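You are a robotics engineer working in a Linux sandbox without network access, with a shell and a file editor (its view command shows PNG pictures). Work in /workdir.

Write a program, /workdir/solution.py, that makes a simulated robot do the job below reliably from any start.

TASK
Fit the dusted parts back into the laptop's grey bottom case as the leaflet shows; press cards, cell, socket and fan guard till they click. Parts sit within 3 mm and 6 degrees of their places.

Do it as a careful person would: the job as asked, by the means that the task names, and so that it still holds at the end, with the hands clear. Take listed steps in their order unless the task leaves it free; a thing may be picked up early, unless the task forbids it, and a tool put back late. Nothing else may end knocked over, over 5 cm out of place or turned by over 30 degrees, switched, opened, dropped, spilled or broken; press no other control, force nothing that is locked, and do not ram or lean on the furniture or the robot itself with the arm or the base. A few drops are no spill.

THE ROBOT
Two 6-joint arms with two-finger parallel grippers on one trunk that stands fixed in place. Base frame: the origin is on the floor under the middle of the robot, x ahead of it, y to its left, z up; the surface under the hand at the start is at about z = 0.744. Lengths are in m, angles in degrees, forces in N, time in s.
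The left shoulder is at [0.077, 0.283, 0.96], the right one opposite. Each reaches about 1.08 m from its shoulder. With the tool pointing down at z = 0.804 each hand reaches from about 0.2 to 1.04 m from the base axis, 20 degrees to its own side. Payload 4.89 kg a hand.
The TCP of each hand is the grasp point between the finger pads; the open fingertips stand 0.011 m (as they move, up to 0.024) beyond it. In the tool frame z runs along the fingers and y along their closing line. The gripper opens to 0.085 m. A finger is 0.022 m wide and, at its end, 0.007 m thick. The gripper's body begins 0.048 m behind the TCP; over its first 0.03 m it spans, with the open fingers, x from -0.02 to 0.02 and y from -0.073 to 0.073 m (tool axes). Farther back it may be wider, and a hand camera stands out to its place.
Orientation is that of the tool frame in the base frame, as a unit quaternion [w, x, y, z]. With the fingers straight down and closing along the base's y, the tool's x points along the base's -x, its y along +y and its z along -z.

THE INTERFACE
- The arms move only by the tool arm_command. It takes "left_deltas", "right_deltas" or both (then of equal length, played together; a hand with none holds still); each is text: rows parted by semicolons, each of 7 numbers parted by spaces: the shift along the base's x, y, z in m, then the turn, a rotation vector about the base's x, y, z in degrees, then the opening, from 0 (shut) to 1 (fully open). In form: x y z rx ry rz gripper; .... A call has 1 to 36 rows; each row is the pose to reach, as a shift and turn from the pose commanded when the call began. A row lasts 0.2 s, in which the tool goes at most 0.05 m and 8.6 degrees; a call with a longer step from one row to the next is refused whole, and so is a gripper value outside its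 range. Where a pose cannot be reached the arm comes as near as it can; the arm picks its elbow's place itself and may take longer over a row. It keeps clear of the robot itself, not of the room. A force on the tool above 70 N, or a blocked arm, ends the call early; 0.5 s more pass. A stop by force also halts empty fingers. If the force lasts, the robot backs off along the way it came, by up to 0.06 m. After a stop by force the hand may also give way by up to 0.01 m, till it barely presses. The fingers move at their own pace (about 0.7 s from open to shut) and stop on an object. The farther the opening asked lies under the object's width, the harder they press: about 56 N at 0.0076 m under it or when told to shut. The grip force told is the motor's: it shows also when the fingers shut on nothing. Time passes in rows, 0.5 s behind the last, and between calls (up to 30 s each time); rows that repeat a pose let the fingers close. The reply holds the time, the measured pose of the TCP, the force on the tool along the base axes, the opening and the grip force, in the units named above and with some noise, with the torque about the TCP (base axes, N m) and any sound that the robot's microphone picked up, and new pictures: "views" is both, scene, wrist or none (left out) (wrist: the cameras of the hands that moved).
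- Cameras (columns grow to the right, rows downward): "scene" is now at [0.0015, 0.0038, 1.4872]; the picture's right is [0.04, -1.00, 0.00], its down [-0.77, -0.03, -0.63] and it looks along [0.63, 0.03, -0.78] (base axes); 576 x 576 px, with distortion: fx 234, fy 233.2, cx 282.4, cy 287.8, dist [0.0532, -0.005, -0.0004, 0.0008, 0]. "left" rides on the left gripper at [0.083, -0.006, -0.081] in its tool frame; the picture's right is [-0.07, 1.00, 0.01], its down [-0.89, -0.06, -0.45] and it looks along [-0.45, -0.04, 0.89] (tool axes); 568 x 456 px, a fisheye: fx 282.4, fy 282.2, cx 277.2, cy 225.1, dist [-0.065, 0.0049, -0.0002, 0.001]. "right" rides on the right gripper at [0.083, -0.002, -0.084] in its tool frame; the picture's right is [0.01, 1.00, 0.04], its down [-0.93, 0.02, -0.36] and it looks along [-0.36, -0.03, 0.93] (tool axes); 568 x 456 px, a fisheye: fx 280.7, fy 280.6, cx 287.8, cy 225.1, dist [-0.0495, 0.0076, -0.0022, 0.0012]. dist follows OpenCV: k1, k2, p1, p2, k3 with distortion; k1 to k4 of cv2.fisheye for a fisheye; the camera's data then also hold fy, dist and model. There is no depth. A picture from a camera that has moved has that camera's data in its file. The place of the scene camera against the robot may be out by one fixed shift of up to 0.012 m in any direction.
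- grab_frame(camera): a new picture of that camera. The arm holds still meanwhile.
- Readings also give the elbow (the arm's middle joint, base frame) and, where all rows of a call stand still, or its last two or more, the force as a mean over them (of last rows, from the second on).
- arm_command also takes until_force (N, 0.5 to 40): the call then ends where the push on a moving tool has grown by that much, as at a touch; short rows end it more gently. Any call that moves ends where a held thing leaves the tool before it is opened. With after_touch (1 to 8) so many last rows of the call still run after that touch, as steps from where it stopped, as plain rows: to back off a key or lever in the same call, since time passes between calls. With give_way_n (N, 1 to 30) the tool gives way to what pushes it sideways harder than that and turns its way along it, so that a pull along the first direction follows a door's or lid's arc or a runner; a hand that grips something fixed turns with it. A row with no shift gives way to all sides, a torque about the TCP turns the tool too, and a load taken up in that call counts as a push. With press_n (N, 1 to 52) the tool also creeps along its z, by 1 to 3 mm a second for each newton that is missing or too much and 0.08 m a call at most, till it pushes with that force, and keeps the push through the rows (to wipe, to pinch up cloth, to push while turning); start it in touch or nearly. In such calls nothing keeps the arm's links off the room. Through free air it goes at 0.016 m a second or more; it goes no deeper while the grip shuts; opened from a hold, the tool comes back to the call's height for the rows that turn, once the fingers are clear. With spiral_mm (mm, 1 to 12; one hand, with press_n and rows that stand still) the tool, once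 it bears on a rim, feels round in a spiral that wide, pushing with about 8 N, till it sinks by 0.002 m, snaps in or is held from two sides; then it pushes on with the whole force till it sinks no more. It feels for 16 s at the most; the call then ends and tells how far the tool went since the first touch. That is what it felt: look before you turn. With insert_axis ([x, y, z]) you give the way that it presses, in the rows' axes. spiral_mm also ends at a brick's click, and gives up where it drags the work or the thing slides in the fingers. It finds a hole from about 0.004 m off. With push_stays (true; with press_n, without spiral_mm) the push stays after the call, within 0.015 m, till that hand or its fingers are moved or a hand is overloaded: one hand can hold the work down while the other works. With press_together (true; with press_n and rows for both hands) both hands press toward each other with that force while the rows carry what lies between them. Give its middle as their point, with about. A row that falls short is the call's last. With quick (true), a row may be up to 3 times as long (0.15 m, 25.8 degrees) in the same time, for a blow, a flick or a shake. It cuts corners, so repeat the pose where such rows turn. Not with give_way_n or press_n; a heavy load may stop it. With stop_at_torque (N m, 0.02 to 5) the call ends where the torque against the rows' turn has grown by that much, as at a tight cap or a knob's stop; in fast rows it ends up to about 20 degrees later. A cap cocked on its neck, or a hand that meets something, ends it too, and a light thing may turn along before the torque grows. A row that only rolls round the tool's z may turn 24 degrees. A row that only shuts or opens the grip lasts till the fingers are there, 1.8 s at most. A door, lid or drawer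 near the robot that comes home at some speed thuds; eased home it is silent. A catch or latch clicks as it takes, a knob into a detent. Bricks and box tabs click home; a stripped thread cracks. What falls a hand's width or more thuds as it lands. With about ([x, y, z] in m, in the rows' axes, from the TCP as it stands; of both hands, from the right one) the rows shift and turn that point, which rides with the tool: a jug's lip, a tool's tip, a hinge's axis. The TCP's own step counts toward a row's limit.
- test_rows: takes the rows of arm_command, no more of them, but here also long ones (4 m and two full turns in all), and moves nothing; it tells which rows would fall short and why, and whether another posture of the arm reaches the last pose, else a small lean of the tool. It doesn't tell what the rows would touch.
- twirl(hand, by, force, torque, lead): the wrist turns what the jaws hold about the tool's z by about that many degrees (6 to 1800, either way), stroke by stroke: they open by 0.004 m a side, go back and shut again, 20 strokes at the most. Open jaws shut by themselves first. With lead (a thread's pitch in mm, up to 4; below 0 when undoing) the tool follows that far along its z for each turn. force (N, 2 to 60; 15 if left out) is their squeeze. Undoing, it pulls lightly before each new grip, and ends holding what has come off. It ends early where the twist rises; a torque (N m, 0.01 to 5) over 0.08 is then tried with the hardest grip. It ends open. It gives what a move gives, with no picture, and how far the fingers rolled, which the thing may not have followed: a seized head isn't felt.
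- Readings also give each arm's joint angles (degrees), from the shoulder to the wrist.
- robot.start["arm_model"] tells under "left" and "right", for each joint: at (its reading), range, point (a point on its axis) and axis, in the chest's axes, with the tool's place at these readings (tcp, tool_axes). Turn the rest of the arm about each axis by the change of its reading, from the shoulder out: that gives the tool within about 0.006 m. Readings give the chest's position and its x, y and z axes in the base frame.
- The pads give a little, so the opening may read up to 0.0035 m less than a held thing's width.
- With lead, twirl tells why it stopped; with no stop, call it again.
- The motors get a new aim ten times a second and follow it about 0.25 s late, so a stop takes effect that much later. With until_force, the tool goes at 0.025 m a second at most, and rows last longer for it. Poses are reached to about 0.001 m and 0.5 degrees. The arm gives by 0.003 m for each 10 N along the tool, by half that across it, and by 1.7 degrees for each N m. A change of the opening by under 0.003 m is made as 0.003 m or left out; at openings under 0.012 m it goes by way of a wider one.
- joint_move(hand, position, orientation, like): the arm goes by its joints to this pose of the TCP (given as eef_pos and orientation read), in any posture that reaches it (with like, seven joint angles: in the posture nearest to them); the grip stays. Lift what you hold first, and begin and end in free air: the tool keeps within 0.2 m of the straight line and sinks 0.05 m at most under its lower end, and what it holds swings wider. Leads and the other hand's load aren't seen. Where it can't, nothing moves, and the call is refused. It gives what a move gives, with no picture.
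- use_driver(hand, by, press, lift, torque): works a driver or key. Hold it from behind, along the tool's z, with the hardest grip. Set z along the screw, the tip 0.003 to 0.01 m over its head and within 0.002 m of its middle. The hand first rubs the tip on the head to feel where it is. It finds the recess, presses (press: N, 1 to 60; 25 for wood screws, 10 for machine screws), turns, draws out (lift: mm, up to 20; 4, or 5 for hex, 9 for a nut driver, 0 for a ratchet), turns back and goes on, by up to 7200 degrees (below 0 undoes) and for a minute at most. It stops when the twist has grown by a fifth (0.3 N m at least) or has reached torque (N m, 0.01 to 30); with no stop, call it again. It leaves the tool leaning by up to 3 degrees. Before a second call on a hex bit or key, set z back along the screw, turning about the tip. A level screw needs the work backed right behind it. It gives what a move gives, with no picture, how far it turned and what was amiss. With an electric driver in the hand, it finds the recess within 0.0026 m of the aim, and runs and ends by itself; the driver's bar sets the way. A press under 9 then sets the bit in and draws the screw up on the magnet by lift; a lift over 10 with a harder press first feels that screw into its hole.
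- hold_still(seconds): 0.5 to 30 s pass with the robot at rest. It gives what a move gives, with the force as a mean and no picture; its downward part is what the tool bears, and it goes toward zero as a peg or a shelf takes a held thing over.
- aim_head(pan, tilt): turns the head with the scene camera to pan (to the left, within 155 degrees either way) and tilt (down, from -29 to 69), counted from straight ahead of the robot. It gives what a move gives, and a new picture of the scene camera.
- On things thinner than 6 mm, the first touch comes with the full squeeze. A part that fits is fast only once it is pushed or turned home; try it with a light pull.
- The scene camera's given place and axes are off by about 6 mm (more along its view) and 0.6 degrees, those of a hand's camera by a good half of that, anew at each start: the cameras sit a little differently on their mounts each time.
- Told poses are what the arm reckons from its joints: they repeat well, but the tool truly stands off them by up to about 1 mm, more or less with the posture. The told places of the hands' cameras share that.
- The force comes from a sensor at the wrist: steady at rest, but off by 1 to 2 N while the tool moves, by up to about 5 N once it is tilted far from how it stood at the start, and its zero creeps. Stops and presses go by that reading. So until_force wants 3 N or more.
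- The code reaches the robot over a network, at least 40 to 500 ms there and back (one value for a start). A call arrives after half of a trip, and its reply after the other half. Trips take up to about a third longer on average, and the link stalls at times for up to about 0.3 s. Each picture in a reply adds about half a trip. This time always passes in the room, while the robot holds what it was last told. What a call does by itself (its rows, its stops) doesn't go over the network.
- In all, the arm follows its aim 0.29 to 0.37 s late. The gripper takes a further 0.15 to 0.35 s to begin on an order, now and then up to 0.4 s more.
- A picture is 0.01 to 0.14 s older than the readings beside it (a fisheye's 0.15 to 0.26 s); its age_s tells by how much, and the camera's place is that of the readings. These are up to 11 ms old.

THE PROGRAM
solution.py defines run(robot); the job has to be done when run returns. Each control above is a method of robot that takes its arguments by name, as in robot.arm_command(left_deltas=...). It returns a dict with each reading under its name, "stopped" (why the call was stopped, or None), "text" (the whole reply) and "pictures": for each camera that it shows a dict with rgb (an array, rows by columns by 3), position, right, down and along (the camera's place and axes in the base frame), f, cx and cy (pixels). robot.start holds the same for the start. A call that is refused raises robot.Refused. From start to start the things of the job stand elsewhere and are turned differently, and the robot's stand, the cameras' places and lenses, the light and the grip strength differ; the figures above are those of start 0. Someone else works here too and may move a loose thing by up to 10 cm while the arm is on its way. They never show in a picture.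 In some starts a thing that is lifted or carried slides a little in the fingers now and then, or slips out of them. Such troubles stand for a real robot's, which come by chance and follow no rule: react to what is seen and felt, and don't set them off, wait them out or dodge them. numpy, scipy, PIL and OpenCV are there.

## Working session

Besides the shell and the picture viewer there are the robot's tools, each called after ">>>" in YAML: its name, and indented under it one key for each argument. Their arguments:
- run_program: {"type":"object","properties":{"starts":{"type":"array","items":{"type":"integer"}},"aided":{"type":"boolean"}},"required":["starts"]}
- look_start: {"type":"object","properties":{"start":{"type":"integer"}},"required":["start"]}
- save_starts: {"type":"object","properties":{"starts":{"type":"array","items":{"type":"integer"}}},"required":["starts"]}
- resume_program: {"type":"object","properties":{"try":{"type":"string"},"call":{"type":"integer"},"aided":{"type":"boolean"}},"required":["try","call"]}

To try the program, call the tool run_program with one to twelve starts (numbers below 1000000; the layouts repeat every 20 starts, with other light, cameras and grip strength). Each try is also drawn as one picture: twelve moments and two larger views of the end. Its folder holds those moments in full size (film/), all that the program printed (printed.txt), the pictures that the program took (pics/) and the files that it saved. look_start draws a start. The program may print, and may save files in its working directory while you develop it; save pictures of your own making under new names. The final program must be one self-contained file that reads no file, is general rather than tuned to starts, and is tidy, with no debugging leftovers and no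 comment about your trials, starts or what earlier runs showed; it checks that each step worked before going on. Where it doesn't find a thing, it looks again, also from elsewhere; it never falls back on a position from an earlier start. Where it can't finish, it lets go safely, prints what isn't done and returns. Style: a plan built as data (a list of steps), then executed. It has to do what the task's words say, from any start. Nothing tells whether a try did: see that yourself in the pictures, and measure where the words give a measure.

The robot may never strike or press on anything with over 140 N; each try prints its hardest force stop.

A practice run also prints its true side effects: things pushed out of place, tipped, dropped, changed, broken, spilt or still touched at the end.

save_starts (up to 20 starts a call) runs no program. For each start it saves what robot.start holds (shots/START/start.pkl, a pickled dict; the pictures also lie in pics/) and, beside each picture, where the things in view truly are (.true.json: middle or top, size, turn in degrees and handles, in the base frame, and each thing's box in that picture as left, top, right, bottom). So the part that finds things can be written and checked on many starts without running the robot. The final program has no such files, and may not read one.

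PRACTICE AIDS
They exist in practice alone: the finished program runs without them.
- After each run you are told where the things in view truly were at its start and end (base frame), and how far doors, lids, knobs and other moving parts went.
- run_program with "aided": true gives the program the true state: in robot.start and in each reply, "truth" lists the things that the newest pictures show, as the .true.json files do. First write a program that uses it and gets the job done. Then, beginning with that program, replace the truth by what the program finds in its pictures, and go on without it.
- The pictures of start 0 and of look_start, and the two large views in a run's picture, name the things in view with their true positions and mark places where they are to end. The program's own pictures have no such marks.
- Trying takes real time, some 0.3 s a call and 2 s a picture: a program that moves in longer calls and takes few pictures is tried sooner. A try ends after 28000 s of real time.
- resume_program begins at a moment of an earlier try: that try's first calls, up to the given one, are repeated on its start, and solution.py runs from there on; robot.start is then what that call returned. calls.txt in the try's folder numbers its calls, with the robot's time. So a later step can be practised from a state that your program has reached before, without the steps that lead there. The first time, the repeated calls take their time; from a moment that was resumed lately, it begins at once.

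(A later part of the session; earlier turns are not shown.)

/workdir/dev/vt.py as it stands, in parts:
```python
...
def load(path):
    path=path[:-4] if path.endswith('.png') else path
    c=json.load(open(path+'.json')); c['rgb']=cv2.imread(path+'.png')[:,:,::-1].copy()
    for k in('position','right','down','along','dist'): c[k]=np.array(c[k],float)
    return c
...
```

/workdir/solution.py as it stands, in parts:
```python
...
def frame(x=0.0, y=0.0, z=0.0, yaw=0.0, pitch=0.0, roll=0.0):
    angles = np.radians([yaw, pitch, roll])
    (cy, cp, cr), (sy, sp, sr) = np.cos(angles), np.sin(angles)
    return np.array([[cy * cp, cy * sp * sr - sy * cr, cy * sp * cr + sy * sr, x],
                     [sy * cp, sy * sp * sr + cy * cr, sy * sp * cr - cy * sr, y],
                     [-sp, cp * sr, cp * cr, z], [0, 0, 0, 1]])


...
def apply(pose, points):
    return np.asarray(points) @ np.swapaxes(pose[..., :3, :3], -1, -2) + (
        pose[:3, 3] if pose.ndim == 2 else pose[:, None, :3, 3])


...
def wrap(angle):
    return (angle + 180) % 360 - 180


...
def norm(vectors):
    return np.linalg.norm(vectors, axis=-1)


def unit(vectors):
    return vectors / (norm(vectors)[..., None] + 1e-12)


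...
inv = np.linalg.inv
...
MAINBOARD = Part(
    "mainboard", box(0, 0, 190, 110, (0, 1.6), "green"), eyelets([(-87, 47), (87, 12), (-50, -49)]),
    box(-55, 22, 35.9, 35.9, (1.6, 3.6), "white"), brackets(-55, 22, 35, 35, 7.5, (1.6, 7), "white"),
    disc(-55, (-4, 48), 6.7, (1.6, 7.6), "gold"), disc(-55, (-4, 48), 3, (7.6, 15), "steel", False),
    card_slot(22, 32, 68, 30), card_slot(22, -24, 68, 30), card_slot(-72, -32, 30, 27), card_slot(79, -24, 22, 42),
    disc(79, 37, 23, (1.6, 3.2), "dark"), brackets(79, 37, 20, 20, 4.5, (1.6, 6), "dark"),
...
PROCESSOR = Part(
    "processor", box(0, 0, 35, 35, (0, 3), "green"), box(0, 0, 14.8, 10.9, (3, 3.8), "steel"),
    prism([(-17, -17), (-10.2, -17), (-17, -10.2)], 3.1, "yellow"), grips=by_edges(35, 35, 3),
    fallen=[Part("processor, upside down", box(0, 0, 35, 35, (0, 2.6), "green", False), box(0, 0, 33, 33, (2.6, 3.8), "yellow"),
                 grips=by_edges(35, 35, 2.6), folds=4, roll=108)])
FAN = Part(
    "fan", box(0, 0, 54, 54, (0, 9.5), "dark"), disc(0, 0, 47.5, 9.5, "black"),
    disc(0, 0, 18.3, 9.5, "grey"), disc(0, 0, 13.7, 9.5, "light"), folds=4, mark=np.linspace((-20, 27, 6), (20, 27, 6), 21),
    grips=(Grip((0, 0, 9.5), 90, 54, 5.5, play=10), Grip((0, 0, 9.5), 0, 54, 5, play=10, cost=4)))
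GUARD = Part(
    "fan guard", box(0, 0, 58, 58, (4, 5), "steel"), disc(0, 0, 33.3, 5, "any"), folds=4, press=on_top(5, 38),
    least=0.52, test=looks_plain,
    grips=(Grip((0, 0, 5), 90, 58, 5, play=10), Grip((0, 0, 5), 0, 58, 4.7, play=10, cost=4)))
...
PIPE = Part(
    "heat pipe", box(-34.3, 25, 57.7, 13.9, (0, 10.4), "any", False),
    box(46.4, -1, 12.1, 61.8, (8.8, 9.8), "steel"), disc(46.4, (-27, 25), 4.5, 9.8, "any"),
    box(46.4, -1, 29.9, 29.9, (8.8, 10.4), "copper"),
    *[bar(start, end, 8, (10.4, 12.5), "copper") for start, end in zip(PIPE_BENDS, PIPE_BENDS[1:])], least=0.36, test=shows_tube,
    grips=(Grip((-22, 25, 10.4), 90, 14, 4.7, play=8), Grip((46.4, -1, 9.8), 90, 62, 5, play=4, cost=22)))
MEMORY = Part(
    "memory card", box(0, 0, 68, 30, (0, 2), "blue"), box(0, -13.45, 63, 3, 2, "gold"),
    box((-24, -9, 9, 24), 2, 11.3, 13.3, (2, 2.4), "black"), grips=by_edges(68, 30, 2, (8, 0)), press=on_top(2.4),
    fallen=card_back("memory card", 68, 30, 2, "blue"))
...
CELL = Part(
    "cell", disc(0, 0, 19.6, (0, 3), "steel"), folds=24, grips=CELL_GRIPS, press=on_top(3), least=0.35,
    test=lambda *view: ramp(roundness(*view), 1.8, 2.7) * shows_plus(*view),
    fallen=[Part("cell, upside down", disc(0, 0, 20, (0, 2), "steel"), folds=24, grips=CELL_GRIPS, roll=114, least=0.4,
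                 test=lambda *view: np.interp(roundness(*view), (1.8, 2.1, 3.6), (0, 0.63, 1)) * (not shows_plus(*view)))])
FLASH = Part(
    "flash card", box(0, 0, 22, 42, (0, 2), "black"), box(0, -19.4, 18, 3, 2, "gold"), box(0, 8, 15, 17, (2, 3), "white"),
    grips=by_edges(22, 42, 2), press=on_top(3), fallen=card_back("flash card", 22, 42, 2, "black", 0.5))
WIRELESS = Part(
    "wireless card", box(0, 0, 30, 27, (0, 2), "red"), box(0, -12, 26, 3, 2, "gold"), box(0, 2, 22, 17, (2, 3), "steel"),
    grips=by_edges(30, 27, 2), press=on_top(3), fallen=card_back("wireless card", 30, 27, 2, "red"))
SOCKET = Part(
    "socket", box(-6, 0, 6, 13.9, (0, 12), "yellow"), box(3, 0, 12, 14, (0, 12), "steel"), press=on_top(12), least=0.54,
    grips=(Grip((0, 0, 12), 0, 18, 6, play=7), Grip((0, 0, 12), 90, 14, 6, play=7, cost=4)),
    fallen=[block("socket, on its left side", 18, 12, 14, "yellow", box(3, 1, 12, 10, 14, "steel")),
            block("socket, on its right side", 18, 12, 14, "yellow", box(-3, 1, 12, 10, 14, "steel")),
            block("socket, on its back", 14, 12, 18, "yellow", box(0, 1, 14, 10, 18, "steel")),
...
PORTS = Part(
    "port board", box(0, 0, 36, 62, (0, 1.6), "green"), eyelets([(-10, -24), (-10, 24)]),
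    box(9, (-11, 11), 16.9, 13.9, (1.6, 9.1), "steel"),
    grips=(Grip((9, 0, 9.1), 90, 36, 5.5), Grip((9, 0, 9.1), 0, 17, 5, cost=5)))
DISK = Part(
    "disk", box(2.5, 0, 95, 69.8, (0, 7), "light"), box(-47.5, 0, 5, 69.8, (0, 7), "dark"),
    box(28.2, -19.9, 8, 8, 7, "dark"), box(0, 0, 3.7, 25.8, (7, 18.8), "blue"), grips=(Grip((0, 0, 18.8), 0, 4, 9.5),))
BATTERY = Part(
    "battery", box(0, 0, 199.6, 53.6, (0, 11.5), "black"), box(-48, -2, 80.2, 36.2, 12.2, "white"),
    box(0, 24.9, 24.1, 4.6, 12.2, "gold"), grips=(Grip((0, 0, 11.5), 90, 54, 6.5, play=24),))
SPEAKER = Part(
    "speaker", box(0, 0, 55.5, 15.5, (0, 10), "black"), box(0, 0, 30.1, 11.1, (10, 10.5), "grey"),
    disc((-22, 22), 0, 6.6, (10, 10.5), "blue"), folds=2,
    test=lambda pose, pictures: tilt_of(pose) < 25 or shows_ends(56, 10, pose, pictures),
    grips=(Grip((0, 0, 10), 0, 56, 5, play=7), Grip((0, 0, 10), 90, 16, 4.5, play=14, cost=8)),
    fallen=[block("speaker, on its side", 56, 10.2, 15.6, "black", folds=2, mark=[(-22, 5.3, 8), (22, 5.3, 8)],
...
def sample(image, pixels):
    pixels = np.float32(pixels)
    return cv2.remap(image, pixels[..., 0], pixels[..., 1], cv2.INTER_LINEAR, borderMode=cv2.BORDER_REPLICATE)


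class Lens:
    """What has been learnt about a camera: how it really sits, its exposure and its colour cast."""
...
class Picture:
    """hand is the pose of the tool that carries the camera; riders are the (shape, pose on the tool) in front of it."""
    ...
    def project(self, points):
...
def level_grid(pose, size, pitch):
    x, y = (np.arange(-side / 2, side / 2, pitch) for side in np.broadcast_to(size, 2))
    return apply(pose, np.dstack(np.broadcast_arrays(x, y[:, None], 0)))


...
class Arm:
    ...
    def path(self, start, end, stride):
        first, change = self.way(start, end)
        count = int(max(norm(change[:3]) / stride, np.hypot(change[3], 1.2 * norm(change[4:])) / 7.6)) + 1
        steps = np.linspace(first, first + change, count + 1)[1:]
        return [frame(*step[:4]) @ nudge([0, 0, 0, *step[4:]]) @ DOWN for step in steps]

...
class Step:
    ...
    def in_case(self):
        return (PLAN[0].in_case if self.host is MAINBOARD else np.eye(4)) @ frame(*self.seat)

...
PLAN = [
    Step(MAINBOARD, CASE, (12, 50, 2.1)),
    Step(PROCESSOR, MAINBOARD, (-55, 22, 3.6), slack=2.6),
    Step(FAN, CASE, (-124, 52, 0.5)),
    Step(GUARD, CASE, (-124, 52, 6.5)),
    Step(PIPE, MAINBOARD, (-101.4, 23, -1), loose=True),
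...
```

View /workdir/runs/063_start3008/film.png

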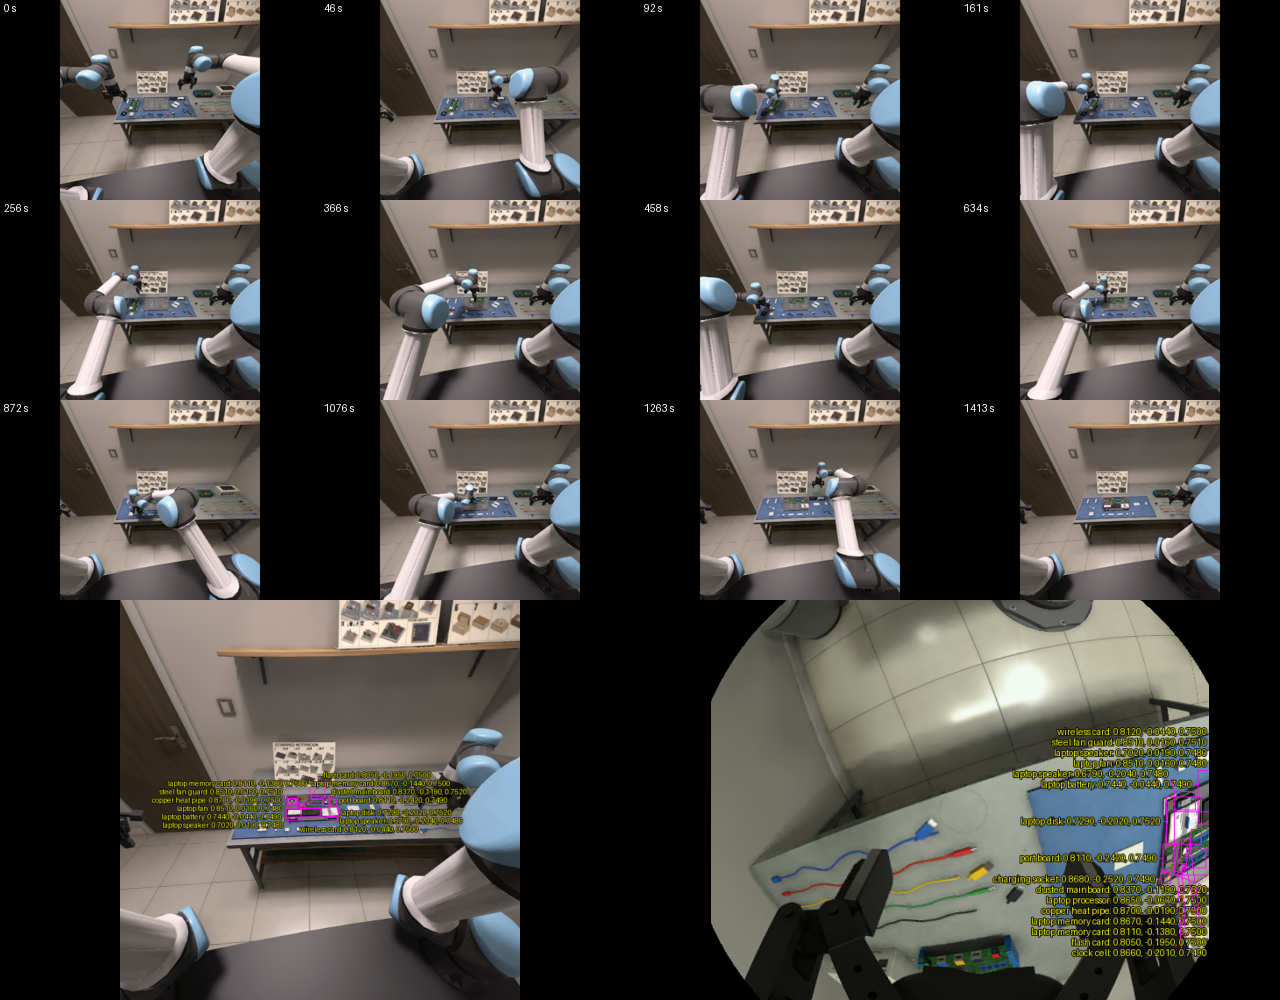

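```bash
cd /workdir/dev; cat > endchk.py <<'E'
import sys,glob,json
sys.path.insert(0,'/workdir')
from solution import *
# line: start then x y z yaw (mm) for the parts in the order of the true list
ORDER=[MAINBOARD,PROCESSOR,PIPE,FAN,BATTERY,DISK,SPEAKER,SPEAKER,PORTS,GUARD,MEMORY,MEMORY,WIRELESS,FLASH,CELL,SOCKET]
run=sys.argv[1]; tiles=[]
for line in open(f'end{run}.txt'):
    s,rest=line.split(':'); rows=[np.array(r.split(),float) for r in rest.split(',')]
    def errs(c):
        case=frame(c[0],c[1],0,c[2]); out=[]
        for part,r in zip(ORDER,rows):
            if not len(r): continue
            out.append(min((apply(inv(case),r[:3])[:2]-st.in_case[:2,3] for st in PLAN if st.part is part),key=norm))
        return np.array(out)
    c0=frame(*rows[0][:2],0,rows[0][3])@inv(PLAN[0].in_case)
    c=least_squares(lambda c:errs(c).ravel(),[*c0[:2,3],rows[0][3]]).x
    have=[(p,r) for p,r in zip(ORDER,rows) if len(r)]
    e=norm(errs(c)); fold={SPEAKER:2,GUARD:2}
    a=[abs(wrap((r[3]-c[2])*fold.get(p,1)))/fold.get(p,1) for p,r in have if p is not CELL]
    print(s,len(have),'parts; worst shift %.1f mm (%s), worst turn %.1f deg; z vs board'%(e.max(),have[e.argmax()][0].name,max(a)),' '.join('%d'%(r[2]-rows[0][2]) for _,r in have))
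    case=frame(c[0],c[1],rows[0][2]-2,c[2])
    g=level_grid(case,(350,246),0.8)[::-1]; tot=0;W=1e-30
    for f in sorted(glob.glob(f'/workdir/runs/{run}_start{s}/pics/*.png'),key=lambda f:int(f.split('/')[-1].split('_')[0]))[-4:]:
        d=json.load(open(f[:-4]+'.json')); d['rgb']=cv2.imread(f); p=Picture(d,Lens())
        w=(unit(p.eye-g)[...,2]**120)[...,None]; tot=tot+w*sample(np.float32(p.rgb),p.project(g)); W=W+w
    T=tot/W; T=np.uint8(np.clip(T*95/np.median(T),0,255)); cv2.putText(T,s,(150,300),0,.6,(0,0,255),2); tiles.append(T)
while len(tiles)%3: tiles.append(tiles[0]*0)
cv2.imwrite(f'/workdir/v/end{run}.png',np.vstack([np.hstack(tiles[i:i+3]) for i in range(0,len(tiles),3)]))
E
cat > end063.txt <<'E'
3000:863 56 764 -87,882 112 762 -87,879 159 763 -86,856 192 760 -87,760 115 761 -87,769 -43 764 -87,720 -53 760 -87,709 171 760 -86,857 -69 761 -86,856 192 763 94,896 36 762 -87,840 33 762 -87,827 126 762 -86,844 -24 762 -87,904 -20 761 -83,914 -70 761 -87
3001:799 -66 762 -91,821 -12 760 -91,824 35 760 -91,804 69 757 -91,701 2 758 -91,697 -157 762 -91,655 61 758 89,648 -163 758 -91,782 -191 759 -91,804 69 761 -91,830 -89 759 -91,774 -88 759 -91,768 6 759 -91,773 -145 759 -91,834 -146 759 178,839 -196 758 -92
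3002:896 19 754 -90,919 74 752 -90,920 122 752 -91,900 155 749 -90,799 86 750 -90,797 -73 754 -90,748 -79 750 90,751 144 750 -90,882 -105 751 -90,900 155 753 90,928 -3 751 -90,872 -3 751 -90,865 91 751 -90,872 -60 751 -90,933 -60 751 -165
3003:872 -219 761 -93,897 -166 759 -93,900 -118 759 -93,883 -84 756 -94,777 -147 757 -94,766 -305 761 -94,734 -86 757 -93,717 -310 757 86,851 -343 758 -94,883 -84 760 86,847 -240 758 -93,903 -243 758 -94,845 -146 758 -93,844 -297 758 -93,905 -300 758 86,907 -351 757 -94
3004:839 10 768 -88,859 66 766 -88,858 113 767 -88,837 147 764 -88,739 73 765 -88,743 -86 768 -88,689 130 764 92,694 -94 764 -88,829 -115 766 -88,837 147 768 -88,871 -11 766 -88,816 -13 766 -88,804 81 766 -88,817 -70 766 -88,878 -68 766 -6,887 -117 765 -88
3005:926 -63 763 -86,943 -7 761 -86,941 41 761 -85,919 71 759 -86,823 -5 760 -86,834 -163 763 -86,785 -174 759 94,771 50 759 94,921 -190 760 -86,919 71 762 94,959 -83 761 -86,903 -87 761 -86,888 6 761 -86,908 -144 761 -86,968 -139 760 -12
3006:910 -28 756 -83,926 29 754 -83,920 76 754 -82,895 107 751 -83,804 27 753 -83,822 -131 756 -83,774 -145 752 -83,749 78 752 -83,911 -153 753 -83,895 107 755 97,944 -46 754 -83,888 -53 754 -83,869 40 754 -83,895 -109 754 -83,956 -102 753 114
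3007:898 -39 769 -91,921 16 767 -91,922 63 767 -91,902 97 764 -91,801 29 765 -91,797 -130 769 -91,747 -137 765 -91,754 87 765 89,882 -164 766 -91,902 97 768 -91,929 -62 767 -91,873 -60 767 -91,868 34 767 -91,872 -117 767 -92,933 -119 766 -70,939 -169 765 -92
3008:837 -119 752 -96,865 -67 750 -96,870 -19 750 -95,851 16 748 -95,744 -44 749 -95,729 -202 752 -95,679 -204 748 84,702 19 748 84,811 -242 749 -95,851 16 751 85,867 -144 750 -96,811 -138 750 -96,812 -44 750 -96,805 -195 750 -96,866 -201 749 131,868 -252 749 -95
3009:819 26 762 -90,841 81 760 -90,841 128 760 -89,819 161 758 -89,719 91 759 -89,720 -68 762 -89,671 148 758 91,671 -77 758 91,807 -100 759 -90,819 161 761 -89,851 4 760 -90,795 4 760 -90,786 98 760 -89,795 -53 760 -90,856 -53 759 -154,864 -103 759 -90
3010:834 -90 755 -89,855 -35 753 -89,855 12 754 -89,832 45 751 -89,733 -26 752 -89,735 -185 755 -89,687 -193 751 -89,684 31 751 -89,822 -216 753 -89,832 45 755 -89,866 -112 753 -89,810 -113 753 -89,801 -19 753 -89,811 -170 753 -89,872 -169 753 -67,879 -218 752 -90
3011:746 -77 769 -88,766 -22 767 -89,766 25 767 -88,745 58 764 -88,645 -14 765 -88,650 -174 769 -88,596 41 765 -88,601 -183 765 91,737 -203 766 -88,745 58 768 -88,779 -99 766 -89,723 -100 766 -88,712 -6 766 -88,724 -157 766 -88,785 -155 766 155
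E
python endchk.py 063
```

```text
3000 16 parts; worst shift 0.8 mm (battery), worst turn 0.6 deg; z vs board 0 -2 -1 -4 -3 0 -4 -4 -3 -1 -2 -2 -2 -2 -3 -3
3001 16 parts; worst shift 1.0 mm (processor), worst turn 0.7 deg; z vs board 0 -2 -2 -5 -4 0 -4 -4 -3 -1 -3 -3 -3 -3 -3 -4
3002 15 parts; worst shift 1.5 mm (heat pipe), worst turn 0.6 deg; z vs board 0 -2 -2 -5 -4 0 -4 -4 -3 -1 -3 -3 -3 -3 -3
3003 16 parts; worst shift 2.0 mm (heat pipe), worst turn 0.5 deg; z vs board 0 -2 -2 -5 -4 0 -4 -4 -3 -1 -3 -3 -3 -3 -3 -4
3004 16 parts; worst shift 1.1 mm (heat pipe), worst turn 0.2 deg; z vs board 0 -2 -1 -4 -3 0 -4 -4 -2 0 -2 -2 -2 -2 -2 -3
3005 15 parts; worst shift 1.8 mm (heat pipe), worst turn 0.9 deg; z vs board 0 -2 -2 -4 -3 0 -4 -4 -3 -1 -2 -2 -2 -2 -3
3006 15 parts; worst shift 1.1 mm (processor), worst turn 1.1 deg; z vs board 0 -2 -2 -5 -3 0 -4 -4 -3 -1 -2 -2 -2 -2 -3
3007 16 parts; worst shift 1.2 mm (heat pipe), worst turn 1.0 deg; z vs board 0 -2 -2 -5 -4 0 -4 -4 -3 -1 -2 -2 -2 -2 -3 -4
3008 16 parts; worst shift 1.3 mm (processor), worst turn 0.6 deg; z vs board 0 -2 -2 -4 -3 0 -4 -4 -3 -1 -2 -2 -2 -2 -3 -3
3009 16 parts; worst shift 1.0 mm (speaker), worst turn 0.7 deg; z vs board 0 -2 -2 -4 -3 0 -4 -4 -3 -1 -2 -2 -2 -2 -3 -3
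3010 16 parts; worst shift 1.1 mm (fan), worst turn 1.1 deg; z vs board 0 -2 -1 -4 -3 0 -4 -4 -2 0 -2 -2 -2 -2 -2 -3
3011 15 parts; worst shift 1.0 mm (fan), worst turn 0.8 deg; z vs board 0 -2 -2 -5 -4 0 -4 -4 -3 -1 -3 -3 -3 -3 -3
```

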